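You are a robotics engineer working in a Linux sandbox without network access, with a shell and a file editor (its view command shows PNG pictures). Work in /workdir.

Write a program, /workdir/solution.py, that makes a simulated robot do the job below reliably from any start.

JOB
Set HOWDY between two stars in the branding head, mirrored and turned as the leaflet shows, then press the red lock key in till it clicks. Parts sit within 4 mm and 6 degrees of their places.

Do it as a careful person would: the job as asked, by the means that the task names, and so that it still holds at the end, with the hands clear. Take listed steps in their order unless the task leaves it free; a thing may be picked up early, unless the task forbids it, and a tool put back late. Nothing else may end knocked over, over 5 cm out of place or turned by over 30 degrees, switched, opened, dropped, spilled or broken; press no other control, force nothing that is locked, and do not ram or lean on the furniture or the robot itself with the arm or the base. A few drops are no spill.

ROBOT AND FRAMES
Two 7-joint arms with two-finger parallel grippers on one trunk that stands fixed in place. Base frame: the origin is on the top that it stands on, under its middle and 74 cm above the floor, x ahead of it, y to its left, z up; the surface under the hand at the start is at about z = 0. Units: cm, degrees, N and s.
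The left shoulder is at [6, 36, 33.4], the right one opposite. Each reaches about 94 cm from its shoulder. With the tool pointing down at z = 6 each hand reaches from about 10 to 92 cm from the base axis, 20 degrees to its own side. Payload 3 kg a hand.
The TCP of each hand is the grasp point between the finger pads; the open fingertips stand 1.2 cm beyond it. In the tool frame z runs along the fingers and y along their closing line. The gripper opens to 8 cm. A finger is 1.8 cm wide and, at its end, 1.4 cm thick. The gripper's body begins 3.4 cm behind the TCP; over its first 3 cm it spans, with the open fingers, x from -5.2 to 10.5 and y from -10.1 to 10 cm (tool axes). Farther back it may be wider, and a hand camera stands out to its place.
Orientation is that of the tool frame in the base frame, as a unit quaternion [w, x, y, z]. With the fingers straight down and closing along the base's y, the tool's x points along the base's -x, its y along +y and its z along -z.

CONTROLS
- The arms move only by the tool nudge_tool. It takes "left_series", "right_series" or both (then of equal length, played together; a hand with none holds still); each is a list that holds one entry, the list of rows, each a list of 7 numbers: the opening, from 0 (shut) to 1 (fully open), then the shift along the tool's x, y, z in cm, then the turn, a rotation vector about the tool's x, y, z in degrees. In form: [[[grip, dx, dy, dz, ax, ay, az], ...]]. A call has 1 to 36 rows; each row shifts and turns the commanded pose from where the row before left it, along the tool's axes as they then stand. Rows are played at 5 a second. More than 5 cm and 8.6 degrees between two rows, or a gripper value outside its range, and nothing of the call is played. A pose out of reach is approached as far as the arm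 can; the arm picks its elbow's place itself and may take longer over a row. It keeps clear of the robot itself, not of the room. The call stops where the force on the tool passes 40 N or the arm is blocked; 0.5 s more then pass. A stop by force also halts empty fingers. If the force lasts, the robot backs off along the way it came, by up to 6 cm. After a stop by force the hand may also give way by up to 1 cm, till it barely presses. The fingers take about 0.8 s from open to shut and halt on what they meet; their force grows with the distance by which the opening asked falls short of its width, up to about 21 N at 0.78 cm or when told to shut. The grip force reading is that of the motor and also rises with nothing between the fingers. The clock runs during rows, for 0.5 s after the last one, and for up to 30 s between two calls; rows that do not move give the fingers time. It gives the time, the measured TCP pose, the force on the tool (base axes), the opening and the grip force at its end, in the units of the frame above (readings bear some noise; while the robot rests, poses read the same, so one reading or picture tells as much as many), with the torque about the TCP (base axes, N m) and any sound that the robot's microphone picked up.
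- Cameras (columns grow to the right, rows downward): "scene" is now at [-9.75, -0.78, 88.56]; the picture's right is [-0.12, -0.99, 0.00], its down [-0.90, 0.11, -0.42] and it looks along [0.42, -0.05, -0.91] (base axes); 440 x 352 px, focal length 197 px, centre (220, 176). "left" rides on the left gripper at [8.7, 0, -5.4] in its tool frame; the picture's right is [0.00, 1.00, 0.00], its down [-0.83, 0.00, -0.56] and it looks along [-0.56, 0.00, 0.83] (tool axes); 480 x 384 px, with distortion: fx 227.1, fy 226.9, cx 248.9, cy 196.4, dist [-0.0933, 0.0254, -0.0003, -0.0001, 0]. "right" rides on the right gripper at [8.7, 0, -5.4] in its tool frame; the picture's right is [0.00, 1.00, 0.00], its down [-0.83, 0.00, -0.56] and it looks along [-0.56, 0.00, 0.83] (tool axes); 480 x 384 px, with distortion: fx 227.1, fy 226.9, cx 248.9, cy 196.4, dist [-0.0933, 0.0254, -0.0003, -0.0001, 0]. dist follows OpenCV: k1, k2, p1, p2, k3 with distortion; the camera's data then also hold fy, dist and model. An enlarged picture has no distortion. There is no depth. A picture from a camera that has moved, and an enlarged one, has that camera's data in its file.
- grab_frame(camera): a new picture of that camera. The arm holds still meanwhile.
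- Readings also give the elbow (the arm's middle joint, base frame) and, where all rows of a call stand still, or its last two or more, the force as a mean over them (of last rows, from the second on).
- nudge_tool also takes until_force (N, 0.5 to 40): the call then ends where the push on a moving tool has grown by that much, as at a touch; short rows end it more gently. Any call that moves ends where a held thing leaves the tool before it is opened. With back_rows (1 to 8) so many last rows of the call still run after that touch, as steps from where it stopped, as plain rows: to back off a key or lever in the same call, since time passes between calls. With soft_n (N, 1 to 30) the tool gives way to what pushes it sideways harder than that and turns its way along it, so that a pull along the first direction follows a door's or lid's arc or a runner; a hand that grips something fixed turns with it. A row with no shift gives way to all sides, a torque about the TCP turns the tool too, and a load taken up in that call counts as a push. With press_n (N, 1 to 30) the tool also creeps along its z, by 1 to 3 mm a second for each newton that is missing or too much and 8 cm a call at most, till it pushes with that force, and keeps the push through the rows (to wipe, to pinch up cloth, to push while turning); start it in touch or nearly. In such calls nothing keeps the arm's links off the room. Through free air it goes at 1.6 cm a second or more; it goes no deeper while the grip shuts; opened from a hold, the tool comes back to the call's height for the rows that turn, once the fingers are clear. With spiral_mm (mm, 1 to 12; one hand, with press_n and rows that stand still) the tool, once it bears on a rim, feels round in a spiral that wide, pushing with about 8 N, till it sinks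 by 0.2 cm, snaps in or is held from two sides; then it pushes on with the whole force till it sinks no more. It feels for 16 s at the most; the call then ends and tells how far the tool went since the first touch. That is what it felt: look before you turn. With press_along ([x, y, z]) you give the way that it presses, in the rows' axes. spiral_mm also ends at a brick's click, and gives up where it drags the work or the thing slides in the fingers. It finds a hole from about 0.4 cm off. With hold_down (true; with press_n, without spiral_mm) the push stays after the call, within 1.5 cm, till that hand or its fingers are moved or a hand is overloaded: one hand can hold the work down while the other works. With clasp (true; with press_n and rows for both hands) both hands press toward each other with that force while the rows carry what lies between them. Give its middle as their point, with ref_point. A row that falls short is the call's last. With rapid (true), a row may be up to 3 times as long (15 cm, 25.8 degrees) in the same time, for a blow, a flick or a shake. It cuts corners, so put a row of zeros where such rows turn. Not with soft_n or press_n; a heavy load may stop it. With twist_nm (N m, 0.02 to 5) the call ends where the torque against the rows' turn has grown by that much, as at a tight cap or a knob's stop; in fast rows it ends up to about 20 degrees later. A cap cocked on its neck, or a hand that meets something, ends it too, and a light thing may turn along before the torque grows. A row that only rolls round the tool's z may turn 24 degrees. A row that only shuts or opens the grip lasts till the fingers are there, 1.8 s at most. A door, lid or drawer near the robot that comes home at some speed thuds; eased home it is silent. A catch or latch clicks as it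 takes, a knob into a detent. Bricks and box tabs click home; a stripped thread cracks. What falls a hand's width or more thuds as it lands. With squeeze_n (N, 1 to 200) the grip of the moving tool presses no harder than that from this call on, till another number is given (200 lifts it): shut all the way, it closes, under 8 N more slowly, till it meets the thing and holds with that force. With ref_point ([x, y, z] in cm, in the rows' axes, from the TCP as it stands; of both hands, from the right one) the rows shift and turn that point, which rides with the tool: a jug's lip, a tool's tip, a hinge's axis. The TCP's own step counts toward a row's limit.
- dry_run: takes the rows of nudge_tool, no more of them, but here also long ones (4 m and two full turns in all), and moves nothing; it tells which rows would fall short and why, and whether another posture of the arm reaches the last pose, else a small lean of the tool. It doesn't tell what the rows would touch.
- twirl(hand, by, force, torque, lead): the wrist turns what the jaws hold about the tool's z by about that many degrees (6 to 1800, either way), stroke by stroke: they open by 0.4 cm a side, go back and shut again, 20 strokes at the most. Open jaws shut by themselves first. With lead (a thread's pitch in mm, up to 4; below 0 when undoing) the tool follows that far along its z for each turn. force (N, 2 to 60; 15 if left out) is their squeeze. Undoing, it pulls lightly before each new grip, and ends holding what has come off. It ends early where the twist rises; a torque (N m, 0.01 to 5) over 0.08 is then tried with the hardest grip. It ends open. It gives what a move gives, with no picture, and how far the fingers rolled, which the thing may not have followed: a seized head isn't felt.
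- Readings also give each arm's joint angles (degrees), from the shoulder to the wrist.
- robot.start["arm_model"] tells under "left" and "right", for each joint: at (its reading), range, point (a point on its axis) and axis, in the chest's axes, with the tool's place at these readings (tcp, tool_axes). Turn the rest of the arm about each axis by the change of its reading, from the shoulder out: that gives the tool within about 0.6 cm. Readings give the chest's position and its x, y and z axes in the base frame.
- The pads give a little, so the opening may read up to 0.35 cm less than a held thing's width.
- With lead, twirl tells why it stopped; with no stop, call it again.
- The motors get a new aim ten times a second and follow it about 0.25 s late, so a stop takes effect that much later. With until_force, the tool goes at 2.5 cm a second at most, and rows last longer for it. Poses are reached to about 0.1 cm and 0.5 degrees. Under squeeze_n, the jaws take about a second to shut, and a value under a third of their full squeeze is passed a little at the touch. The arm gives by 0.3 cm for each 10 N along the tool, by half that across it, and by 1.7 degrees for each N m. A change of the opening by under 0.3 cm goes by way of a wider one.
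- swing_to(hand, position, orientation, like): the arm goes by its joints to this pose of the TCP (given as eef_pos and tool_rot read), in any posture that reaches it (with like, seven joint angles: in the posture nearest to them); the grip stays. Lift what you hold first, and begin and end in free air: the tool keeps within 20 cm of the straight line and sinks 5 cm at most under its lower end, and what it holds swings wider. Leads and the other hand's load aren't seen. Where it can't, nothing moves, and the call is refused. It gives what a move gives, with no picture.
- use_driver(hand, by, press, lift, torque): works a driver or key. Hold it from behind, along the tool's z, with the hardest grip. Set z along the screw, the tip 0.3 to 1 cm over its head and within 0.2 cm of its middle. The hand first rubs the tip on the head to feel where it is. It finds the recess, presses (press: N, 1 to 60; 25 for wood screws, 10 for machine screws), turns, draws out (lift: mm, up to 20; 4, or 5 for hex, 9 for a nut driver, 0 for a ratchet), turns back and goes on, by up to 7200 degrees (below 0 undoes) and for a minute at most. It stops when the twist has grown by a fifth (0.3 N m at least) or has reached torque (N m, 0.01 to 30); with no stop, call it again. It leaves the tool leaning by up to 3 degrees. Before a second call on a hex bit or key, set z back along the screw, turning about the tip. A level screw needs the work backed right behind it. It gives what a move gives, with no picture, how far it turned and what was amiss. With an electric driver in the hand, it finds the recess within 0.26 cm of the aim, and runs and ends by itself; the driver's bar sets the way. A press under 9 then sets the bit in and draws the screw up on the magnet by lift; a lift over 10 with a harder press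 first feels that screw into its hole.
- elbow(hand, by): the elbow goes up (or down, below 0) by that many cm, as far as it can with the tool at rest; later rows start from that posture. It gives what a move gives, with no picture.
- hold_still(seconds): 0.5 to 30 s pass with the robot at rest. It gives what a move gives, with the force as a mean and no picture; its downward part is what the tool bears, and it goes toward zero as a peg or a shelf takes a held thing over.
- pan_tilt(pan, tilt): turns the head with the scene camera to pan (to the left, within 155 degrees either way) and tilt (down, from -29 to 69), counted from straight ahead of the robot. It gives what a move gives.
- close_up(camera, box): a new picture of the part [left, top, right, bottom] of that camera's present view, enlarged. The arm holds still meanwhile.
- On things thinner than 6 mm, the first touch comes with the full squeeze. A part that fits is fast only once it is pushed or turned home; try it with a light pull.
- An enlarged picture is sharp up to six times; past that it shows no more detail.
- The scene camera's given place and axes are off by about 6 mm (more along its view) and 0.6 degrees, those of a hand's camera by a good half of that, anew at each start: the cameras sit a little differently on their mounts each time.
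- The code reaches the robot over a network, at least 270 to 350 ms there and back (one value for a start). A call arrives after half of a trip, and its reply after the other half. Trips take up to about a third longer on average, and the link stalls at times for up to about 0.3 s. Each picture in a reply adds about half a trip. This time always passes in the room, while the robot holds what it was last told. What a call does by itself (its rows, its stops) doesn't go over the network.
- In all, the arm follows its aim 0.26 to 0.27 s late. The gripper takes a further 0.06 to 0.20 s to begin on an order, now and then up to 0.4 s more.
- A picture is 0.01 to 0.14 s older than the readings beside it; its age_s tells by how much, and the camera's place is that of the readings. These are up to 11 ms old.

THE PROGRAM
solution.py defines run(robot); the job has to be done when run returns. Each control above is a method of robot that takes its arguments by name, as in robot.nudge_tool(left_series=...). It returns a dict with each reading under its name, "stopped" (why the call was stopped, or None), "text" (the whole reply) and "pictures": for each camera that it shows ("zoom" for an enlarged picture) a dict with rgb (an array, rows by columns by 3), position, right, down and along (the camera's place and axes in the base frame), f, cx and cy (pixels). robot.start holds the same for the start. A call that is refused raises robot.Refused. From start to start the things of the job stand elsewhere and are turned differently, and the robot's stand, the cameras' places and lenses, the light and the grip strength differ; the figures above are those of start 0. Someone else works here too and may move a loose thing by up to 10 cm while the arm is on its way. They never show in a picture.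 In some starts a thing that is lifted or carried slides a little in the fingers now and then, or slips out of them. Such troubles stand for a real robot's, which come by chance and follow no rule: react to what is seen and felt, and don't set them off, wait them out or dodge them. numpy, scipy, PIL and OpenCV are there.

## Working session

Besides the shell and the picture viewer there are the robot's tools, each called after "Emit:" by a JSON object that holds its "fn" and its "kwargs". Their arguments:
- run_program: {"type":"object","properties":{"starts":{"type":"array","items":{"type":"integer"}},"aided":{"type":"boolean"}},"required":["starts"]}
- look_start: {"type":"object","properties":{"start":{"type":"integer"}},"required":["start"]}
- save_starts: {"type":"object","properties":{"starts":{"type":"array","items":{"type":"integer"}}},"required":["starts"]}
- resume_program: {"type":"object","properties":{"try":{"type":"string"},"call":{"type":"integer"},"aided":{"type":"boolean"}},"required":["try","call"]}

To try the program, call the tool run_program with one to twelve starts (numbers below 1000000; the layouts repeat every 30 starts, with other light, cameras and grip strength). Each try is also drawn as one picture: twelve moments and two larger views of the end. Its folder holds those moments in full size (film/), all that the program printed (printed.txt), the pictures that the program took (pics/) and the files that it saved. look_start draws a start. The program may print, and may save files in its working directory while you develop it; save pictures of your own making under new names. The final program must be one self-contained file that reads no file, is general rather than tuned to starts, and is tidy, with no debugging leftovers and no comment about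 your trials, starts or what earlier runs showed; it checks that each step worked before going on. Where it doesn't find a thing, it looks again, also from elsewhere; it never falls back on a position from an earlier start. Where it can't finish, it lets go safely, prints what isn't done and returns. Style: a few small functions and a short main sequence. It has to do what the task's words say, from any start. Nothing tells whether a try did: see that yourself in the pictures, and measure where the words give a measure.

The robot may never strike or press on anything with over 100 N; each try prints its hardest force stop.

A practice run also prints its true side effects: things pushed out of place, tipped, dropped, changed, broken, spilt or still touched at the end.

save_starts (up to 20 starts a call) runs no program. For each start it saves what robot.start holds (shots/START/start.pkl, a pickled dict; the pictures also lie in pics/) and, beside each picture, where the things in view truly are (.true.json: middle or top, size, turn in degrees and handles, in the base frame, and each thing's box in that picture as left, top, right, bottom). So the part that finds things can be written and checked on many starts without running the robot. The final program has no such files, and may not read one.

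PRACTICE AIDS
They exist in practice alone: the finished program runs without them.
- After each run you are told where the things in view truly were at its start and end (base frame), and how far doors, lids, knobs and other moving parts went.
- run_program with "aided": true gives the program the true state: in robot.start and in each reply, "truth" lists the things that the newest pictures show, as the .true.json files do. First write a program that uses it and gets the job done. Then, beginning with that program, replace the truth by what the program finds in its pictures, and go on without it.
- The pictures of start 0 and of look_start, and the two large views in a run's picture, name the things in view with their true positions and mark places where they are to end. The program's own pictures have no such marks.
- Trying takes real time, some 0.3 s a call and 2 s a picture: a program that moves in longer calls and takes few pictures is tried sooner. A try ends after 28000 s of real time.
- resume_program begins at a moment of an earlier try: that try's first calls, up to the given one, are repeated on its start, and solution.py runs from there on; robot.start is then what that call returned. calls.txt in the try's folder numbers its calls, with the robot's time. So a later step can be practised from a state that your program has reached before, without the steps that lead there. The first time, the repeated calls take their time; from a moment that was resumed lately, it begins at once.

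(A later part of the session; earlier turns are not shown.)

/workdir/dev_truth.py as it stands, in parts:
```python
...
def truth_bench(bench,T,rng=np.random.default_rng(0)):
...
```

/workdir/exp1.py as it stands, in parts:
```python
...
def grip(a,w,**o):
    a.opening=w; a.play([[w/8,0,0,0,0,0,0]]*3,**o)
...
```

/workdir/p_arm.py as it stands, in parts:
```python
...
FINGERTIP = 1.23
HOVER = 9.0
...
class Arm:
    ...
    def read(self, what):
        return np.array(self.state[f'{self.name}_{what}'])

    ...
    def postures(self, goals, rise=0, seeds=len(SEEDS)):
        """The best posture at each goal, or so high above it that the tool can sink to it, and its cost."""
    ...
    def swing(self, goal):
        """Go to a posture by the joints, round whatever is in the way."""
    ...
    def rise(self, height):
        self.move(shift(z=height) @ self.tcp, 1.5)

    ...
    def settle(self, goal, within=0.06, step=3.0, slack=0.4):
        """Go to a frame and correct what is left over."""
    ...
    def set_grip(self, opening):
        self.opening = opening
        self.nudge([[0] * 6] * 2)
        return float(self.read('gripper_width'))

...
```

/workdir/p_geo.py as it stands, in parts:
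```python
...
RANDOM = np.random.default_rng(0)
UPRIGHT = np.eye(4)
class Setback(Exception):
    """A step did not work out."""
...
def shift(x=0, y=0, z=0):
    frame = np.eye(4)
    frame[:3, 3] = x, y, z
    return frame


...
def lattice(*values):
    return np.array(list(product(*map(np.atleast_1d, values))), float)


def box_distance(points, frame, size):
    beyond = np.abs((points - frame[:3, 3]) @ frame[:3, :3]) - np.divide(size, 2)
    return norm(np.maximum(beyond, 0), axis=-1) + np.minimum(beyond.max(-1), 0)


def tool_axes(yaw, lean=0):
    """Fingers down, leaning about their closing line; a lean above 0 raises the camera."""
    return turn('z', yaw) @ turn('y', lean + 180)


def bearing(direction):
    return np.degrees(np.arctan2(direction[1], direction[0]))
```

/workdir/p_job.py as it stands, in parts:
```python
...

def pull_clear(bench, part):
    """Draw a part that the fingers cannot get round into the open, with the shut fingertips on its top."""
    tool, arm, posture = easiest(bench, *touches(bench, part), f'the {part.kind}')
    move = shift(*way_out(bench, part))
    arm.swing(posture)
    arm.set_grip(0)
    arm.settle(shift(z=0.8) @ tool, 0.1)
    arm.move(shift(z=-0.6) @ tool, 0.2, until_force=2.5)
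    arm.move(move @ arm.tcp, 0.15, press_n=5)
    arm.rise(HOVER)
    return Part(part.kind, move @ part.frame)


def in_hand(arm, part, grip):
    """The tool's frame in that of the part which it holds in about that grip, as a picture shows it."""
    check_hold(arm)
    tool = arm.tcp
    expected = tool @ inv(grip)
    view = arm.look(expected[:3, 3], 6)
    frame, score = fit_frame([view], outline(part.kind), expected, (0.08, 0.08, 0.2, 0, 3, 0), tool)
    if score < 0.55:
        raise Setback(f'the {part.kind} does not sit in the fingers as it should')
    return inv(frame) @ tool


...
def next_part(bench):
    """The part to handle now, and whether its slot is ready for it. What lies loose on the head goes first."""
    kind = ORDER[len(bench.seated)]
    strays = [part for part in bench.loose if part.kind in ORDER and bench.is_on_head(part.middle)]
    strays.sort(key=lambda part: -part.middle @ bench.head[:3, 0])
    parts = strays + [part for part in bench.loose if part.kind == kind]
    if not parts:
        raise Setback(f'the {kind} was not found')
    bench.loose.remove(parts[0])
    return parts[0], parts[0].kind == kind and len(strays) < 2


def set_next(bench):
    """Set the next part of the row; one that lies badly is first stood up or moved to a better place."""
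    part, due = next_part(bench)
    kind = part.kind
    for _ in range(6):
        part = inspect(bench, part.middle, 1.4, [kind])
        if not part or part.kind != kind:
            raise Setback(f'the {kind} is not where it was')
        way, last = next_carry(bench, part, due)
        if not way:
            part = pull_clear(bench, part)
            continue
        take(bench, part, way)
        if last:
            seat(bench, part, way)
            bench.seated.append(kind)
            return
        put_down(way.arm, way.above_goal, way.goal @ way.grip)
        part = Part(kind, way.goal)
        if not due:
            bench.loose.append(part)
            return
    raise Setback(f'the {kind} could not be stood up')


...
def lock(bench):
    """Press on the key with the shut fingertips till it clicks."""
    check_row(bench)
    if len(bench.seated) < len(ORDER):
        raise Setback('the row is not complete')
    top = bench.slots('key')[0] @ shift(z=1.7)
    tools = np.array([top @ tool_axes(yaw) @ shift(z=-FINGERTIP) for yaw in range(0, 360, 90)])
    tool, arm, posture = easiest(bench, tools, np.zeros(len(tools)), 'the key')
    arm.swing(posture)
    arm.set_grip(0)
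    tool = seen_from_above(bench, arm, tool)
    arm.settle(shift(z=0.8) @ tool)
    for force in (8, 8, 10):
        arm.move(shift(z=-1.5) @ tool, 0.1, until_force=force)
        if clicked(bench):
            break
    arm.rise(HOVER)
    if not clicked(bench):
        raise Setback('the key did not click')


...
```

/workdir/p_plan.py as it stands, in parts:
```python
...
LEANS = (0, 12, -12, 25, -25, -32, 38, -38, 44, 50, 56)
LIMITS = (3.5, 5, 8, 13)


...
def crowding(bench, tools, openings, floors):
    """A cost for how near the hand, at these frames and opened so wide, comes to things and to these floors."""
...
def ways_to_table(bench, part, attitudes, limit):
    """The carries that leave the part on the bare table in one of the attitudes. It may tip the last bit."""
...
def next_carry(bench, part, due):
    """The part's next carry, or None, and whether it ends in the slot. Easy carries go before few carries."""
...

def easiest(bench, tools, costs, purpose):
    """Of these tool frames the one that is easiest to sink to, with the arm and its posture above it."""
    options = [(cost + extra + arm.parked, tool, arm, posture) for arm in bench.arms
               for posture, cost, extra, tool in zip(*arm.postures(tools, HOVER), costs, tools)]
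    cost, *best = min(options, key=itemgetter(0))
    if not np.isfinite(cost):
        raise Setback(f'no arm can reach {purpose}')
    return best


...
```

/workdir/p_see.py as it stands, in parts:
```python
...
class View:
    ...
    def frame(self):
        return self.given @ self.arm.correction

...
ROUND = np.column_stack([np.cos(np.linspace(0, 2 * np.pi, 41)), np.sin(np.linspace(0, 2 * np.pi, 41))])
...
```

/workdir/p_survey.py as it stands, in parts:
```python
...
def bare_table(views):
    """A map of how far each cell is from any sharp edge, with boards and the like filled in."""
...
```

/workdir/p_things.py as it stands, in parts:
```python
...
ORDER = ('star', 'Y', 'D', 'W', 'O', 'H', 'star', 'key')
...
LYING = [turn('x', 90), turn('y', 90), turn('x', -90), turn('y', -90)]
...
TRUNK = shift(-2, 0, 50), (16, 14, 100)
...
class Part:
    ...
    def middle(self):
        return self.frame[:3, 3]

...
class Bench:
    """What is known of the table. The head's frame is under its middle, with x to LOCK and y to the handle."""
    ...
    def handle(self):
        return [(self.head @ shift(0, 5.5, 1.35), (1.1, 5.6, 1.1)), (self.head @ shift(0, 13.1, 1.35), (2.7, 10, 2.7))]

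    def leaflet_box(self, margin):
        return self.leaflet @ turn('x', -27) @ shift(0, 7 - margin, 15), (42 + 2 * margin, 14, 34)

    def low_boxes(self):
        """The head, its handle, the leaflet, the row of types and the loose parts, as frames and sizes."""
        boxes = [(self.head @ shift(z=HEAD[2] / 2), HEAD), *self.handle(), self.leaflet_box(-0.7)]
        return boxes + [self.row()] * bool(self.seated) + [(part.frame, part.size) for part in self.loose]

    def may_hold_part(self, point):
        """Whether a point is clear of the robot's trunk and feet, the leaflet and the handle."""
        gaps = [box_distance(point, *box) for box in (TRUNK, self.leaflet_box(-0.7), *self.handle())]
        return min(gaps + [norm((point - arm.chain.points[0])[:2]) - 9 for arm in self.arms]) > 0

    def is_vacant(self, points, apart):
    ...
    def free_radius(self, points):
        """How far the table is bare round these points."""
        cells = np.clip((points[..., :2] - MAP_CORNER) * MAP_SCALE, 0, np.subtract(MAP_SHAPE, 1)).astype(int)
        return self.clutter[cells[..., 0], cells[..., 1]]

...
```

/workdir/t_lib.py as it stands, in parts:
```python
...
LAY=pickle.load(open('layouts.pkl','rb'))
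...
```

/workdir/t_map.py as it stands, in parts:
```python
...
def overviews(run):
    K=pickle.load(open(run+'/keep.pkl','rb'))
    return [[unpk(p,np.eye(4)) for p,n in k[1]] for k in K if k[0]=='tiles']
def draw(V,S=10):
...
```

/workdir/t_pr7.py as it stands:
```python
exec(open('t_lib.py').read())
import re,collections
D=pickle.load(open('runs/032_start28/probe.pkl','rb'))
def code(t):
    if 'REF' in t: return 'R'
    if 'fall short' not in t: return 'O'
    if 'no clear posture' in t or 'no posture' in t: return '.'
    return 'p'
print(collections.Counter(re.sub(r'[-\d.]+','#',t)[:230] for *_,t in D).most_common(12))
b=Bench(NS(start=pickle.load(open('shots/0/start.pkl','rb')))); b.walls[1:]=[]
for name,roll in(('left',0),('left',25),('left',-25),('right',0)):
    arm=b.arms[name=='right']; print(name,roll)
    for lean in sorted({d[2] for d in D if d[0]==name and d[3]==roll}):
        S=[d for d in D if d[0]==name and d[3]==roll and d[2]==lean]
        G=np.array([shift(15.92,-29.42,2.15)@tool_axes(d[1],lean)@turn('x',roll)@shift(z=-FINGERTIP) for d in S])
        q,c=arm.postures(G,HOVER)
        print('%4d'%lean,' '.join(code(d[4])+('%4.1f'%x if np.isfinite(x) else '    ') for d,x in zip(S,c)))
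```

```bash
cd /workdir && cat > t_28.py <<'EOF'
import sys,os
exec(''.join(open(f).read() for f in('p_geo.py','p_arm.py','p_things.py','p_see.py','p_plan.py','dev_truth.py')))
import pickle,time
class R: pass
L=pickle.load(open('layouts.pkl','rb'))
for gone in (False,True):
  for seed in range(2):
    r=R(); r.start=pickle.load(open(f'shots/28/start.pkl','rb')); b=Bench(r); truth_bench(b,L[28],np.random.default_rng(seed))
    p=[p for p in b.loose if p.kind=='star' and p.middle[1]<0][0]; b.loose.remove(p)
    if gone: b.loose=[q for q in b.loose if q.kind in ('A','E','L','key')]
    print('gone',gone,p.frame[2,:3])
    for att in ([UPRIGHT],LYING):
        W=ways_to_table(b,p,att,13); seen=set()
        for w in W:
            k=(w.arm.name,w.grip.round(2).tobytes())
            if k in seen: continue
            seen.add(k); T=p.frame@w.grip
            if len(seen)<6: print('  ',len(att),w.arm.name,'%.1f'%w.cost,'lean %.0f yaw %.0f'%(np.degrees(np.arcsin(T[2,0])),bearing(T[:,1])-90),w.above_start.round())
    top=shift(z=p.height/2)@shift(*p.middle)
    ch=lattice(range(0,360,15),LEANS)
    tools=np.array([top@tool_axes(y,l)@shift(0.9*np.sign(l),0,-FINGERTIP) for y,l in ch])
    c=crowding(b,tools,np.zeros(len(tools)),0)
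    for arm in b.arms:
        q,cc=arm.postures(tools,HOVER)
        for i in np.argsort(c+cc)[:8]:
            if np.isfinite(c[i]+cc[i]): print('   touch',arm.name,ch[i],'%.1f %.1f'%(c[i],cc[i]),q[i].round())
EOF
OMP_NUM_THREADS=1 python3 t_28.py; cat p_see.py p_survey.py
```

```text
gone False [-1.  0.  0.]
   4 left 9.2 lean -25 yaw -162 [ 34.  48.  46. 103. -12.  41. -83.]
   4 left 9.3 lean -25 yaw -152 [ 34.  47.  46. 107. -13.  34. -73.]
   4 left 9.4 lean -32 yaw -152 [  55.   37.   23.  107.   31.   37. -104.]
   4 left 9.8 lean -25 yaw -162 [ 34.  48.  47. 103. -12.  41. -83.]
gone False [-1.  0.  0.]
   4 left 9.2 lean -25 yaw -162 [ 34.  48.  46. 103. -12.  41. -83.]
   4 left 9.3 lean -25 yaw -152 [ 34.  47.  46. 107. -13.  34. -73.]
   4 left 9.4 lean -32 yaw -152 [  55.   37.   23.  107.   31.   37. -104.]
   4 left 9.8 lean -25 yaw -162 [ 34.  48.  47. 103. -12.  41. -83.]
gone True [-1.  0.  0.]
   4 left 9.2 lean -25 yaw -162 [ 34.  48.  46. 103. -12.  41. -83.]
   4 left 9.3 lean -25 yaw -152 [ 34.  47.  46. 107. -13.  34. -73.]
   4 left 9.4 lean -32 yaw -152 [  55.   37.   23.  107.   31.   37. -104.]
   4 left 9.8 lean -25 yaw -162 [ 34.  48.  47. 103. -12.  41. -83.]
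   touch left [30. 56.] 0.0 3.4 [ 14.  67.  64. 110.  -1.  30.  87.]
   touch right [30. 56.] 0.0 3.8 [ 31.  -5.   1. 168.   1.  73.   0.]
gone True [-1.  0.  0.]
   4 left 9.2 lean -25 yaw -162 [ 34.  48.  46. 103. -12.  41. -83.]
   4 left 9.3 lean -25 yaw -152 [ 34.  47.  46. 107. -13.  34. -73.]
   4 left 9.4 lean -32 yaw -152 [  55.   37.   23.  107.   31.   37. -104.]
   4 left 9.8 lean -25 yaw -162 [ 34.  48.  47. 103. -12.  41. -83.]
   touch left [30. 56.] 0.0 3.4 [ 14.  67.  64. 110.  -1.  30.  87.]
   touch right [30. 56.] 0.0 3.8 [ 31.  -5.   1. 168.   1.  73.   0.]


# ---------------------------------------------------------------- pictures

def given_frame(picture):
    frame = shift(*picture['position'])
    axes = np.column_stack([picture[axis] for axis in ('right', 'down', 'along')])
    frame[:3, :3] = Rotation.from_matrix(axes).as_matrix()
    return frame


def blur(image, pixels):
    return cv2.GaussianBlur(image, (0, 0), pixels)


def sample(image, pixels):
    return cv2.remap(image, pixels.astype(np.float32), None, cv2.INTER_LINEAR, borderMode=cv2.BORDER_REPLICATE)


class View:
    """A picture with its camera's frame. Its tones are lightness, redness and yellowness on a log scale."""

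    def __init__(self, picture, arm):
        self.arm, self.given, self.focal = arm, given_frame(picture), picture['f']
        self.centre = np.array([picture['cx'], picture['cy']]) - 0.5
        self.grey = picture['rgb'][..., :2].mean(2).astype(np.float32)
        red, green, blue = cv2.split(np.log(picture['rgb'].astype(np.float32) + 10))
        self.tones = cv2.merge([green, red - green, green - blue])
        self.fields, self.depth = {}, np.full(self.grey.shape, 999, np.float32)

    @property
    def frame(self):
        return self.given @ self.arm.correction

    @property
    def eye(self):
        return self.frame[:3, 3]

    def project(self, points):
        local = (points - self.eye) @ self.frame[:3, :3]
        return self.centre + self.focal * local[..., :2] / np.maximum(local[..., 2:], 0.1)

    def inset(self, points):
        """How many pixels the points lie inside the picture's border."""
        pixels = self.project(points)
        return np.minimum(pixels, self.grey.shape[::-1] - pixels).min(-1)

    def meet(self, pixel, height):
        """The point at that height which a pixel shows."""
        ray = self.frame[:3, :3] @ [*(pixel - self.centre) / self.focal, 1]
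        return self.eye + ray * (height - self.eye[2]) / ray[2]

    def scale(self, point):
        """Pixels to a cm at a point."""
        return self.focal / ((point - self.eye) @ self.frame[:3, 2])

    def hide_behind(self, boxes):
        """Note how far each pixel sees before it meets one of these boxes."""
        pixels = np.dstack(np.indices(self.grey.shape)[::-1])
        rays = np.dstack([(pixels - self.centre) / self.focal, np.ones(self.grey.shape)])
        for frame, size in boxes:
            camera = inv(frame) @ self.frame
            along = rays @ camera[:3, :3].T + 1e-9
            middle, half = -camera[:3, 3] / along, np.divide(size, 2) / np.abs(along)
            near, far = (middle - half).max(2), (middle + half).min(2)
            np.minimum(self.depth, near, out=self.depth, where=(0 < near) & (near < far))
        return self

    def shows(self, points):
        """Whether no such box hides the points."""
        return sample(self.depth, self.project(points)) > (points - self.eye) @ self.frame[:3, 2] - 0.3

    def flatten(self, plane, size, scale):
        """The lightness of a square of the plane's x and y, seen straight on; rows run along y."""
        steps = (np.arange(size) - (size - 1) / 2) / scale
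        points = apply(plane, np.dstack([*np.meshgrid(steps, steps), np.zeros((size, size))]))
        return sample(blur(self.grey, 0.4 * self.scale(plane[:3, 3]) / scale), self.project(points))

    def edges(self, pixels):
        """The picture's edges, smeared so wide, as vectors at twice the angle of their normals."""
        if pixels not in self.fields:
            down, right = np.gradient(blur(self.tones * np.float32((1, 1.5, 1.5)), 1.1), axis=(0, 1))
            field = np.dstack([(right ** 2 - down ** 2).sum(2), (2 * right * down).sum(2)])
            strength = np.sqrt((right ** 2 + down ** 2).sum(2, keepdims=True)) + 1e-6
            self.fields[pixels] = blur(field / strength / (strength + 0.06), pixels) * float(np.hypot(1, pixels / 1.6))
        return self.fields[pixels]


# ---------------------------------------------------------------- faces of the types

ROUND = np.column_stack([np.cos(np.linspace(0, 2 * np.pi, 41)), np.sin(np.linspace(0, 2 * np.pi, 41))])
TOP = 0.673
STROKES = dict(
    Y=[[(-0.463, TOP), (0, 0), (0.463, TOP)], [(0, 0), (0, -TOP)]],
    D=[[(0.539, TOP), *ROUND[10:31] * (0.654, TOP) + (0.115, 0), (0.539, -TOP), (0.539, TOP)]],
    W=[[(-0.938, TOP), (-0.47, -TOP), (0, 0.4), (0.47, -TOP), (0.938, TOP)]],
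    O=[ROUND * (0.687, TOP)],
    H=[[(-0.614, TOP), (-0.614, -TOP)], [(0.614, TOP), (0.614, -TOP)], [(-0.614, 0), (0.614, 0)]],
    A=[[(-0.76, -TOP), (0, TOP), (0.76, -TOP)], [(-0.5, -0.22), (0.5, -0.22)]],
    E=[[(-0.39, TOP), (0.39, TOP), (0.39, -TOP), (-0.39, -TOP)], [(0.39, 0), (-0.23, 0)]],
    L=[[(0.339, TOP), (0.339, -TOP), (-0.339, -TOP)]],
    star=[])
STAR = ROUND[:40:4, ::-1] * np.tile([[0.928], [0.446]], (5, 1)) - (0, 0.087)
FACE_SIZE, FACE_SCALE = 37, 12


def draw_face(kind, angle=0, scale=120, size=370):
    """A type's face, turned by an angle: its letter and its whole area, each as a picture of 0 and 1."""
    def pixels(points):
        return np.round(np.array(points) @ turn('z', angle)[:2, :2].T * scale + (size - 1) / 2).astype(np.int32)

    letter, area = np.zeros((2, size, size), np.float32)
    cv2.fillPoly(letter, [pixels(STAR)], float(kind == 'star'))
    cv2.polylines(letter, [pixels(stroke) for stroke in STROKES[kind]], False, 1, round(0.31 * scale))
    cv2.fillPoly(area, [pixels(CORNERS * (WIDTHS[kind] / 2 - 0.08, 0.92))], 1)
    return letter, area


@cache
def face_patterns(step):
    """For every kind and every so many degrees: the label, the letter's pattern and the face's area."""
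    labels = list(product(STROKES, range(0, 360, step)))
    small = np.array([[cv2.resize(image, (FACE_SIZE, FACE_SIZE), interpolation=cv2.INTER_AREA)
                       for image in draw_face(*label)] for label in labels])
    areas = (small[:, 1] > 0.5).reshape(len(labels), -1).astype(np.float32)
    letters = np.array([blur(letter, 0.6).ravel() for letter in small[:, 0]])
    letters = (letters - (letters * areas).sum(1, keepdims=True) / areas.sum(1, keepdims=True)) * areas
    return labels, letters / norm(letters, axis=1, keepdims=True), areas


def read_face(view, plane, reach, step=10):
    """The type whose face lies in the plane within reach of its middle, and how well it matches."""
    labels, letters, areas = face_patterns(step)
    slack = round(reach * FACE_SCALE)
    flat = view.flatten(plane, FACE_SIZE + 2 * slack, FACE_SCALE)
    patches = sliding_window_view(flat, (FACE_SIZE, FACE_SIZE)).reshape(-1, FACE_SIZE ** 2)
    count, sums = areas.sum(1), patches @ areas.T
    spread = patches ** 2 @ areas.T - sums ** 2 / count
    scores = patches @ letters.T / np.sqrt(spread + 0.02 * sums ** 2 / count + count)
    place, label = np.unravel_index(scores.argmax(), scores.shape)
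    y, x = (np.array(divmod(place, 2 * slack + 1)) - slack) / FACE_SCALE
    kind, angle = labels[label]
    return Part(kind, plane @ shift(x, y, -1.12) @ turn('z', angle)), scores.max()


# ---------------------------------------------------------------- survey of the table

def map_cells(height):
    return np.dstack([*np.indices(MAP_SHAPE) / MAP_SCALE + MAP_CORNER[:, None, None], np.full(MAP_SHAPE, height)])


def mosaic(views, images, height):
    """A map of the table at a height, each cell from the picture that has it nearest to its middle."""
    cells = map_cells(height)
    insets = np.array([view.inset(cells) for view in views])
    layers = np.array([sample(image, view.project(cells)) for view, image in zip(views, images)])
    return layers[(insets.argmax(0), *np.indices(MAP_SHAPE))] * (insets.max(0) > 0)[..., None]


def find_shape(tones, patches, angles):
    """The frame on a map at which rectangles (x, y, length, width, weights of the tones) fit best."""
    best, half = (-np.inf, None), 26 * MAP_SCALE
    padded = cv2.copyMakeBorder(tones, half, half, half, half, cv2.BORDER_CONSTANT)
    for angle in angles:
        pattern = np.zeros((2 * half + 1, 2 * half + 1, 3), np.float32)
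        for x, y, length, width, weights in patches:
            corners = ((x, y) + CORNERS * (length, width) / 2) @ turn('z', angle)[:2, :2].T
            cv2.fillPoly(pattern, [np.round(corners[:, ::-1] * MAP_SCALE + half).astype(np.int32)], weights)
        scores = cv2.matchTemplate(padded, pattern, cv2.TM_CCORR) / np.abs(pattern).sum()
        cell = np.unravel_index(scores.argmax(), scores.shape)
        if scores.max() > best[0]:
            best = scores.max(), shift(*MAP_CORNER + np.divide(cell, MAP_SCALE)) @ turn('z', angle)
    return best[1]


def level_tones(view):
    return blur(view.tones, 1.2) - np.median(view.tones[::4, ::4], (0, 1))


def find_head(views):
    """The head is a dark block with a red handle."""
    tones = np.clip(mosaic(views, map(level_tones, views), HEAD[2]), np.float32((-0.1, -0.4, -0.4)), 0.4)
    shape = [(0, 0, 20.4, 8, (0, 1, 1)), (0, 0, *HEAD[:2], (-1, -0.6, -0.6)), (0, 13.2, 2.4, 9, (0, 2, 0))]
    rough = find_shape(tones, shape, range(0, 360, 15))
    return find_shape(tones, shape, bearing(rough[:, 0]) + np.arange(-8, 9, 2))


def find_leaflet(views):
    """The middle of the front edge of the leaflet, which is pale and stands at the back."""
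    tones = np.clip(mosaic(views, map(level_tones, views), 0), -0.5, 0.5)
    tones[:(42 - MAP_CORNER[0]) * MAP_SCALE] = 0
    shape = [(0, 0.3, 48, 3.6, (-0.5, 1, 0)), (0, 1.1, 42, 2, (0.5, -1, 0))]
    return find_shape(tones, shape, range(-106, -73, 2))


def larger_than(mask, area):
    """The connected pieces of a map that cover more than so many square cm."""
    pieces, _ = label(mask)
    return mask & (np.bincount(pieces.ravel()) > area * MAP_SCALE ** 2)[pieces]


def bare_table(views):
    """A map of how far each cell is from any sharp edge, with boards and the like filled in."""
    slopes = np.full(MAP_SHAPE, -1.0)
    for view in views:
        smooth = blur(view.tones, 1.6) * np.float32((1, 2.5, 1.5))
        slope = cv2.dilate(np.hypot(*np.gradient(smooth, axis=(0, 1))).max(2), np.ones((3, 3)))
        cells = map_cells(BOARD_TOP)
        slopes = np.maximum(slopes, np.where(view.inset(cells) > 0, sample(slope, view.project(cells)), -1))
    taken = larger_than((slopes > 0.05) | (slopes < 0), 2.5)
    table = larger_than(distance_transform_edt(~taken) > MAP_SCALE, 300)
    return distance_transform_edt(np.pad(table, 1))[1:-1, 1:-1] / MAP_SCALE + table


def spots(view):
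    """Points at which something of a type's size stands out, each with its excess of the three tones and the view."""
    middle = view.meet(np.array(view.grey.shape[::-1]) / 2, 2)
    scale = view.scale(middle)
    coded = np.clip(128 + 60 * level_tones(view), 0, 255).astype(np.uint8)
    excess = (coded.astype(np.float32) - cv2.medianBlur(coded, round(3 * scale) * 2 + 1)) / 60
    odd = blur(norm(excess * np.float32((0.6, 1.5, 1.5)), axis=2), 0.55 * scale)
    peaks = np.argwhere((odd == cv2.dilate(odd, np.ones((round(2 * scale),) * 2))) & (odd > 0.16))
    excess = blur(excess, 0.45 * scale)
    return [(view.meet(peak[::-1], 2), excess[tuple(peak)], view) for peak in peaks]
```

```bash
cd /workdir && OMP_NUM_THREADS=1 python3 t_pr7.py | cut -c1-900; cat t_lib.py | head -30; grep -n "PLAN\|SETBACK\|PULL" runs/022_start178/log.txt | cut -c1-200 | head -20
```

```text
[("left hand would fall short: row #, #, #, # (row #: the arm would meet the robot's body; short by # cm and # degrees; no clear posture reaches the last pose from here)", 211), ('left hand would fall short: row #, #, #, # (row #: the arm would meet the other arm; short by # cm and # degrees; no clear posture reaches the last pose from here)', 72), ('right hand would fall short: row #, #, #, # (row #: joint #, # at its end (# is at the shoulder); short by # cm and # degrees; no clear posture reaches the last pose from here)', 56), ("right hand would fall short: row #, #, #, # (row #: the arm would meet the robot's body; short by # cm and # degrees; no clear posture reaches the last pose from here)", 50), ('right hand would fall short: row #, #, #, # (row #: the arm would meet the other arm; short by # cm and # degrees; no clear posture reaches the last pose from here)', 39), ("left hand 
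left 0
 -56 .     .     .     .     .     .     .     .     .     p     O     O     p     .     .     .     .     .    
 -44 .     .     .     .     .     .     .     .     .     .     O 3.5 O 3.6 p     .     .     .     .     .    
 -32 .     .     .     .     .     .     .     .     .     .     .     p     .     .     .     .     .     .    
 -20 .     .     .     .     .     .     .     .     .     .     .     .     .     .     .     .     .     .    
   0 .     .     .     .     .     .     .     .     .     .     .     .     .     .     .     .     .     .    
  20 .     .     .     .     .     .     .     .     .     .     .     .     .     .     .     .     .     .    
  32 .     .     .     .     .     .     .     .     .     .     .     .     .     .     .     .     .     .    
  44 .     .     .     .     .     .     .     .     .     .     .     .     .     .     .     .     .     .    
  56 p     p 3.1 p 3.2 p     .     .     .     .     .     .     .     .     .     .     .     .     .     .    
left 25
 -32 .     .     .     .     .     .     .     .     .     .     .     O 3.4 O     .     .     .     .     .    
 -20 .     .     .     .     .     .     .     .     .     .     .     .     .     .     .     .     .     .    
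   0 .     .     .     .     .     .     .     .     .     .     .     .     .     .     .     .     .     .    
  20 .     .     .     .     .     .     .     .     .     .     .     .     .     .     .     .     .     .    
  32 .     .     .     .     .     .     .     .     .     .     .     .     .     .     .     .     .     .    
left -25
 -32 .     .     .     .     .     .     .     .     .     O     O 3.6 .     .     .     .     .     .     .    
 -20 .     .     .     .     .     .     .     .     .     .     .     .     .     .     .     .     .     .    
   0 .     .     .     .     .     .     .     .     .     .     .     .     .     .     .     .     .     .    
  20 .     .     .     .     .     .     .     .     .     .     .     .     .     .     .     .     .     .    
  32 .     .     .     .     .     .     .     .     .     .     .     .     .     .     .     .     .     .    
right 0
 -56 .     .     .     .     .     .     .     .     .     .     .     .     p     .     .     .     .     .    
 -44 .     .     .     .     .     .     .     .     .     .     .     .     .     .     .     .     .     .    
 -32 .     .     .     .     .     .     .     .     .     .     .     .     .     .     .     .     .     .    
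 -20 .     .     .     .     .     .     .     .     .     .     .     .     .     .     .     .     .     .    
   0 .     .     .     .     .     .     .     .     .     .     .     .     .     .     .     .     .     .    
  20 .     .     .     .     .     .     .     .     .     .     .     .     .     .     .     .     .     .    
  32 .     .     .     .     .     .     .     .     .     .     .     .     .     .     .     .     .     .    
  44 .     .     .     .     .     .     .     .     .     .     .     .     .     .     .     .     .     .    
  56 .     . 3.4 . 3.3 .     .     .     .     .     .     .     .     .     .     .     .     .     .     .    
exec(''.join(open(f).read() for f in('p_geo.py','p_arm.py','p_things.py','p_see.py','p_fit.py','p_survey.py','p_plan.py','p_look.py','p_job.py','dev_truth.py')))
import pickle,glob,time,sys
from types import SimpleNamespace as NS
LAY=pickle.load(open('layouts.pkl','rb'))
def tiles():
    for f in sorted(glob.glob('runs/00[689]*/data.pkl')+glob.glob('runs/01[01]*/data.pkl')):
        d=pickle.load(open(f,'rb')); n=int(f.split('start')[1].split('/')[0])
        yield n,[View(e['pic'],NS(correction=np.eye(4))) for e in d['log'] if e['tag']=='tile'],LAY[n%30]

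CAL=pickle.load(open('cal0.pkl','rb'))
def closeups():
    for f in sorted(glob.glob('runs/00[89]*/data.pkl')):
        d=pickle.load(open(f,'rb')); G={}
        for e in d['log']:
            if e['tag']!='tile' and (f,e['hand']) in CAL:
                t=e['tag'][1]; G.setdefault((t['name'],tuple(t['centre']),e['hand']),(t,[]))[1].append((e['tag'][0],View(e['pic'],NS(correction=CAL[f,e['hand']]))))
        for k,(t,V) in G.items(): yield f,k[2],t,V
def overlay(v,kind,frame,size=224):
    im=v.picture['rgb'].copy(); P=outline(kind)
    facing=(P[:,2:]*(apply(inv(frame),[v.eye])-P[:,0])[:,None]).sum(2).max(1)>0
    for u in v.project(apply(frame,P[facing,0])): cv2.circle(im,tuple(np.round(u*8).astype(int)),14,(0,255,255),-1,cv2.LINE_AA,3)
    return cv2.resize(im,(size*5//4,size),interpolation=cv2.INTER_AREA)
def sheet(I,c,out='pics/a.png'):
    I=I+[I[0]*0]*(-len(I)%c); cv2.imwrite(out,np.vstack([np.hstack(I[i:i+c]) for i in range(0,len(I),c)])[...,::-1])
def unpk(p,c,*_):
    p=dict(p); p['rgb']=cv2.imdecode(p['rgb'],1); return View(p,NS(correction=c))
def things(pat='runs/021*/views.pkl'):
    for f in sorted(glob.glob(pat)):
        D=pickle.load(open(f,'rb'))
        for t,point,V in D['things']: yield int(f.split('start')[1].split('/')[0])%30,t,point,[unpk(*v) for v in V]
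46:  331 PLAN star right cost 1.7 last False [ 43.   -44.75   1.08] lean -0 grip [-0.81  0.    0.  ] [ 65.  20.   0. 130.  -0.  31. -48.]
55:  417 PLAN star left cost 3.7 last False [44.   42.25  1.29] lean -38 grip [-1.55  0.    0.76] [ 63.  69.   6.  53. -38.  26.  47.]
64:  482 PLAN star left cost 1.5 last True [32.15  9.41  2.75] lean -0 grip [-0.    0.    1.33] [  -9.    0.    0.  158.    0.   21. -189.]
82:  541 PLAN Y left cost 1.7 last False [44.   42.25  1.15] lean -12 grip [ 0.   -0.26  1.04] [ 37.  31.  39. 122. -17.  29. -49.]
91:  592 PLAN Y left cost 2.2 last True [32.15  7.61  2.75] lean -0 grip [0.4  0.   1.33] [-10.  -0.  -0. 159.   0.  21.  80.]
109:  658 PLAN D left cost 2.2 last True [32.14  6.09  2.75] lean -0 grip [0.4  0.   1.33] [ 20.   4.   0. 153.  -0.  23. -76.]
128:  719 PLAN W left cost 1.6 last True [32.13  4.09  2.75] lean -0 grip [-0.    0.    1.33] [  62.   51.   -0.   72.    0.   56. -136.]
148:  783 PLAN O left cost 1.8 last True [32.12  1.94  2.75] lean -0 grip [-0.4   0.    1.33] [  67.   11.   -0.  142.    0.   27. -106.]
165:  846 PLAN H left cost 1.1 last True [32.11  0.11  2.75] lean -0 grip [-0.4  -0.    1.33] [ 29.   5.   0. 152.   0.  23. -82.]
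191:  924 PLAN star left cost 9.8 last False [ 33.   -42.75   1.08] lean -25 grip [-1.07 -0.8  -0.95] [ 35.  49.  46. 102. -12.  42. -84.]
193:  970 SETBACK the left arm stopped short
237: 1139 PLAN star left cost 11.0 last False [ 45.   -32.75   1.08] lean -32 grip [-1.55 -0.5  -0.42] [ 29.  51.  51. 107.  -9.  34. -79.]
247: 1214 PLAN star right cost 3.0 last False [ 40.   -41.75   1.29] lean -32 grip [-1.1   0.    0.65] [   6.    1.    0.  157.  103.   19. -137.]
250: 1236 SETBACK the star is not where it was
294: 1398 PLAN star right cost 4.7 last False [ 45.   -23.75   1.29] lean -32 grip [-1.1  -0.    0.65] [-114.   15.  103.  164.   82.   12. -137.]
303: 1460 PLAN star right cost 1.2 last True [32.08 -1.75  2.75] lean -0 grip [ 0.4  -0.    1.33] [ 17.   3.  -0. 155.   0.  22.  17.]
317: 1512 SETBACK the star does not sit in its slot
354: 1601 PLAN star right cost 1.1 last True [32.11 -1.76  2.75] lean -0 grip [ 0.4  -0.    1.33] [ 52.   1.   0. 153.   0.  26. -39.]
376: 1660 PLAN key right cost 1.1 last True [32.12 -3.65  3.3 ] lean -0 grip [-0.4  -0.    1.43] [ 37.   0.   0. 157.   0.  23. -37.]
```

```bash
cd /workdir && cat t_map.py; OMP_NUM_THREADS=1 python3 t_map.py 030_start28:0
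```

```text
exec(open('t_lib.py').read())
def overviews(run):
    K=pickle.load(open(run+'/keep.pkl','rb'))
    return [[unpk(p,np.eye(4)) for p,n in k[1]] for k in K if k[0]=='tiles']
def draw(V,S=10):
    cells=np.dstack([*np.indices((60*S,132*S))/S+MAP_CORNER[:,None,None],np.full((60*S,132*S),1.0)])
    ins=np.array([v.inset(cells) for v in V]); lay=np.array([sample(v.picture['rgb'],v.project(cells)) for v in V])
    im=(lay[(ins.argmax(0),*np.indices(ins.shape[1:]))]*(ins.max(0)>0)[...,None]).astype('u1')[::-1,::-1].copy()
    for v in V:
        for p,e,_ in spots(v):
            if e@(0,-1,1)>0.06 or e[1]>0.4:
                u=(int(132*S-(p[1]-MAP_CORNER[1])*S),int(60*S-(p[0]-MAP_CORNER[0])*S)); cv2.circle(im,u,18,(0,255,0) if e[1]<.4 else (0,255,255),1)
    return im
if __name__=='__main__':
    I=[draw(overviews('runs/'+a.split(':')[0])[int(a.split(':')[1])]) for a in sys.argv[1:]]; cv2.imwrite('pics/a.png',np.vstack(I)[...,::-1])
```

View /workdir/pics/a.png

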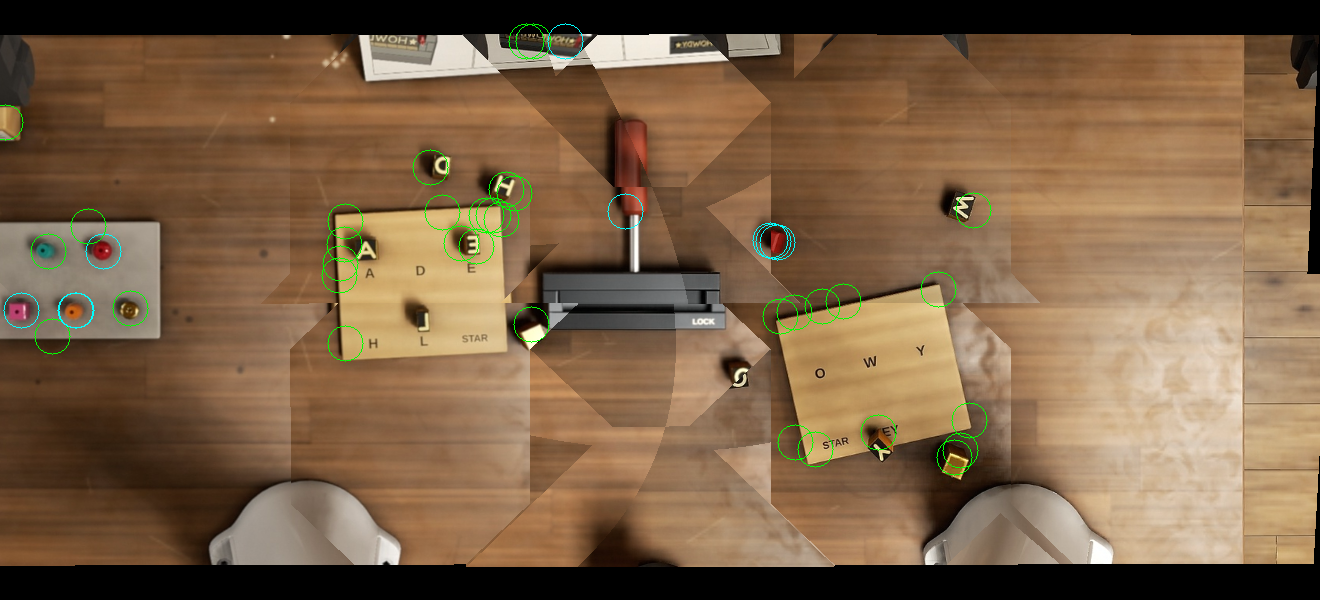

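```bash
cd /workdir && mkdir -p bak3 && cp p_*.py bak3/ && python3 - <<'EOF'
def sub(f,a,b):
    s=open(f).read(); assert s.count(a)==1,(f,a,s.count(a)); open(f,'w').write(s.replace(a,b))
sub('p_things.py','''    def may_hold_part(self, point):
        """Whether a point is clear of the robot's trunk and feet, the leaflet and the handle."""
        gaps = [box_distance(point, *box) for box in (TRUNK, self.leaflet_box(-0.7), *self.handle())]
        return min(gaps + [norm((point - arm.chain.points[0])[:2]) - 9 for arm in self.arms]) > 0
''','''    def robot_distance(self, points):
        """How far points are from the robot's trunk and from the feet of its arms."""
        feet = [norm((points - arm.chain.points[0])[..., :2], axis=-1) - 9 for arm in self.arms]
        return np.min([box_distance(points, *TRUNK), *feet], 0)

    def may_hold_part(self, point):
        """Whether a point is clear of the robot, the leaflet and the handle."""
        gaps = [box_distance(point, *box) for box in (self.leaflet_box(-0.7), *self.handle())]
        return min(self.robot_distance(point), *gaps) > 0
''')
sub('p_plan.py','LIMITS = (3.5, 5, 8, 13)\n','AWKWARD = 8\nLIMITS = (3.5, 5, AWKWARD, 13, 30)\n')
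s=open('p_plan.py').read(); i=s.index('def easiest(')
s=s[:i]+'''def easiest(bench, tools, costs):
    """Of these tool frames the one that is easiest to sink to: its cost, itself, the arm and its posture above it."""
    tools, costs = tools[np.isfinite(costs)], costs[np.isfinite(costs)]
    options = [(cost + extra + arm.parked, tool, arm, posture) for arm in bench.arms if len(tools)
               for posture, cost, extra, tool in zip(*arm.postures(tools, HOVER), costs, tools)]
    return min(options, key=itemgetter(0), default=(np.inf, None, None, None))


def way_out(bench, part):
    """A short level shift that takes a part away from what stands round it. Chance decides among equals."""
    moves = 3 * np.c_[ROUND[:-1], np.zeros(len(ROUND) - 1)]
    paths = part.middle + np.linspace(0, 1, 5)[:, None, None] * moves
    gaps = np.array([box_distance(paths, *box) for box in bench.low_boxes()] + [bench.robot_distance(paths) - 3])
    blocked = (gaps < np.minimum(gaps[:, :1], 1.7) - 0.1).any((0, 1))
    gain = gaps[:, -1].min(0) + 2 * np.minimum(bench.free_radius(paths[-1]), 1.5) - 10 * blocked
    return moves[np.argmax(gain + RANDOM.normal(0, 0.3, len(moves)))]


def touches(bench, part, move):
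    """Frames for the shut fingertips on the top of a part that is to be drawn along by a shift, and their costs."""
    top, choices = shift(z=part.height / 2) @ shift(*part.middle), lattice((0, -0.5, 0.5), (0, -0.5, 0.5), LEANS)
    tools = np.array([top @ shift(x, y) @ tool_axes(yaw, lean) @ shift(0.9 * np.sign(lean), 0, -FINGERTIP)
                      for yaw in range(0, 360, 15) for x, y, lean in choices])
    crowded = [crowding(bench, shift(*share * move) @ tools, np.zeros(len(tools)), 0) for share in (0, 0.5, 1)]
    return tools, np.tile(norm(choices / (0.7, 0.7, 25), axis=1), 24) + np.max(crowded, 0)
'''
open('p_plan.py','w').write(s)
s=open('p_job.py').read(); i=s.index('def pull_clear('); j=s.index('def in_hand(')
s=s[:i]+'''def pull_clear(bench, part, limit):
    """Draw a hemmed-in part into the open with the shut fingertips on its top, if that keeps within a limit of cost."""
    move = way_out(bench, part)
    cost, tool, arm, posture = easiest(bench, *touches(bench, part, move))
    if cost >= limit:
        return False
    arm.swing(posture)
    arm.set_grip(0)
    arm.settle(shift(z=0.8) @ tool, 0.1)
    arm.move(shift(z=-0.6) @ tool, 0.2, until_force=2.5)
    arm.move(shift(*move) @ arm.tcp, 0.15, press_n=5, press_along=(-tool[2, :3]).tolist())
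    arm.rise(HOVER)
    part.frame = shift(*move) @ part.frame
    return True


'''+s[j:]
open('p_job.py','w').write(s)
sub('p_job.py','''        if not way:
            part = pull_clear(bench, part)
            continue
''','''        cost = way.cost if way else np.inf
        if cost > AWKWARD and pull_clear(bench, part, cost):
            continue
        if not way:
            raise Setback(f'no arm can reach the {kind}')
''')
sub('p_job.py','''    parts = strays + [part for part in bench.loose if part.kind == kind]
''','''    alike = [part for part in bench.loose if part.kind == kind]
    parts = strays + sorted(alike, key=lambda part: -bench.robot_distance(part.middle))
''')
sub('p_job.py','''    tool, arm, posture = easiest(bench, tools, np.zeros(len(tools)), 'the key')
''','''    cost, tool, arm, posture = easiest(bench, tools, np.zeros(len(tools)))
    if not np.isfinite(cost):
        raise Setback('no arm can reach the key')
''')
EOF
cat > t_28.py <<'EOF'
exec(open('t_lib.py').read()); exec(open('t_map.py').read().split('def draw')[0].split('\n',1)[1])
V=overviews('runs/030_start28')[0]; real=bare_table(V)
class R: pass
for gone in (True,False):
  for seed in range(3):
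    r=R(); r.start=pickle.load(open(f'shots/28/start.pkl','rb')); b=Bench(r); truth_bench(b,LAY[28],np.random.default_rng(seed)); b.clutter=real
    p=[p for p in b.loose if p.kind=='star' and p.middle[1]<0][0]; b.loose.remove(p)
    if gone: b.loose=[q for q in b.loose if q.kind in ('A','E','L','key')]; b.seated=list(ORDER[:6])
    print('gone',gone,p.frame[2,:3])
    for i in range(4):
        t=time.time(); w,last=next_carry(b,p,True); t1=time.time(); m=way_out(b,p); c,T,arm,q=easiest(b,*touches(b,p,m))
        print('  at',p.middle,'way',w and (w.arm.name,round(w.cost,1),round(np.degrees(np.arcsin((p.frame@w.grip)[2,0])))),'pull',m,'%.1f'%c,np.isfinite(c) and (arm.name,'lean %.0f yaw %.0f'%(np.degrees(np.arcsin(T[2,0])),bearing(T[:,1])-90),q.round()),'%.0f+%.0f s'%(t1-t,time.time()-t1))
        if w and w.cost<AWKWARD or not np.isfinite(c): break
        p.frame=shift(*m)@p.frame
EOF
OMP_NUM_THREADS=1 python3 t_28.py
```

```text
gone True [-1.  0.  0.]
  at [ 15.9  -29.5    1.08] way ('left', np.float64(9.2), -25) pull [1.76 2.43 0.  ] 5.1 ('left', 'lean 56 yaw 30', array([ 13.,  67.,  64., 110.,  -1.,  30.,  86.])) 19+15 s
  at [ 17.66 -27.07   1.08] way ('left', np.float64(4.9), 44) pull [1.36 2.67 0.  ] 2.8 ('left', 'lean -25 yaw -150', array([ 58.,  31.,  19., 112.,  26.,  35., -97.])) 2+16 s
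gone True [-1.  0.  0.]
  at [ 15.9  -29.5    1.08] way ('left', np.float64(9.2), -25) pull [2.12 2.12 0.  ] 5.1 ('left', 'lean 56 yaw 30', array([ 13.,  67.,  64., 110.,  -1.,  30.,  86.])) 19+14 s
  at [ 18.02 -27.38   1.08] way ('left', np.float64(4.5), 44) pull [-2.12  2.12  0.  ] 2.7 ('left', 'lean -32 yaw -150', array([ 24.,  48.,  53., 111.,  -8.,  32., -78.])) 2+18 s
gone True [1. 0. 0.]
  at [ 15.9  -29.5    1.08] way ('left', np.float64(9.2), -25) pull [2.43 1.76 0.  ] 5.1 ('left', 'lean 56 yaw 30', array([ 13.,  67.,  64., 110.,  -1.,  30.,  86.])) 17+16 s
  at [ 18.33 -27.74   1.08] way ('left', np.float64(3.5), -25) pull [2.43 1.76 0.  ] 2.6 ('left', 'lean -32 yaw -150', array([ 25.,  48.,  53., 110.,  -8.,  33., -78.])) 9+18 s
gone False [-1.  0.  0.]
  at [ 15.9  -29.5    1.08] way ('left', np.float64(9.2), -25) pull [2.43 1.76 0.  ] 5.2 ('left', 'lean -38 yaw -150', array([ 24.,  53.,  56., 110.,  -7.,  30., -80.])) 18+20 s
  at [ 18.33 -27.74   1.08] way ('left', np.float64(4.4), 44) pull [3. 0. 0.] 2.6 ('left', 'lean -32 yaw -150', array([ 25.,  48.,  53., 110.,  -8.,  33., -78.])) 2+21 s
gone False [-1.  0.  0.]
  at [ 15.9  -29.5    1.08] way ('left', np.float64(9.2), -25) pull [2.43 1.76 0.  ] 5.2 ('left', 'lean -38 yaw -150', array([ 24.,  53.,  56., 110.,  -7.,  30., -80.])) 18+18 s
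  at [ 18.33 -27.74   1.08] way ('left', np.float64(4.4), 44) pull [2.96 0.47 0.  ] 2.6 ('left', 'lean -32 yaw -150', array([ 25.,  48.,  53., 110.,  -8.,  33., -78.])) 1+17 s
gone False [1. 0. 0.]
  at [ 15.9  -29.5    1.08] way ('left', np.float64(9.2), -25) pull [2.67 1.36 0.  ] 5.2 ('left', 'lean -38 yaw -150', array([ 24.,  53.,  56., 110.,  -7.,  30., -80.])) 15+15 s
  at [ 18.57 -28.14   1.08] way ('left', np.float64(3.5), -25) pull [2.96 0.47 0.  ] 2.7 ('left', 'lean -32 yaw -150', array([  53.,   35.,   23.,  108.,   31.,   37., -104.])) 6+16 s
```

```bash
cd /workdir && cat > t_28b.py <<'EOF'
exec(open('t_lib.py').read()); exec(open('t_map.py').read().split('if __name__')[0].split('\n',1)[1])
I=[]
for run in ('030_start28','022_start178'):
    try: V=overviews('runs/'+run)[0]
    except Exception as e: print(run,e); continue
    real=bare_table(V); im=draw(V); m=cv2.resize((real>0).astype('u1'),(1320,600),interpolation=cv2.INTER_NEAREST)[::-1,::-1]
    im[m==0]=im[m==0]//2+np.uint8((0,0,110)); I.append(im)
cv2.imwrite('pics/a.png',np.vstack(I)[...,::-1])
EOF
OMP_NUM_THREADS=1 python3 t_28b.py
```

```text
(no output)
```

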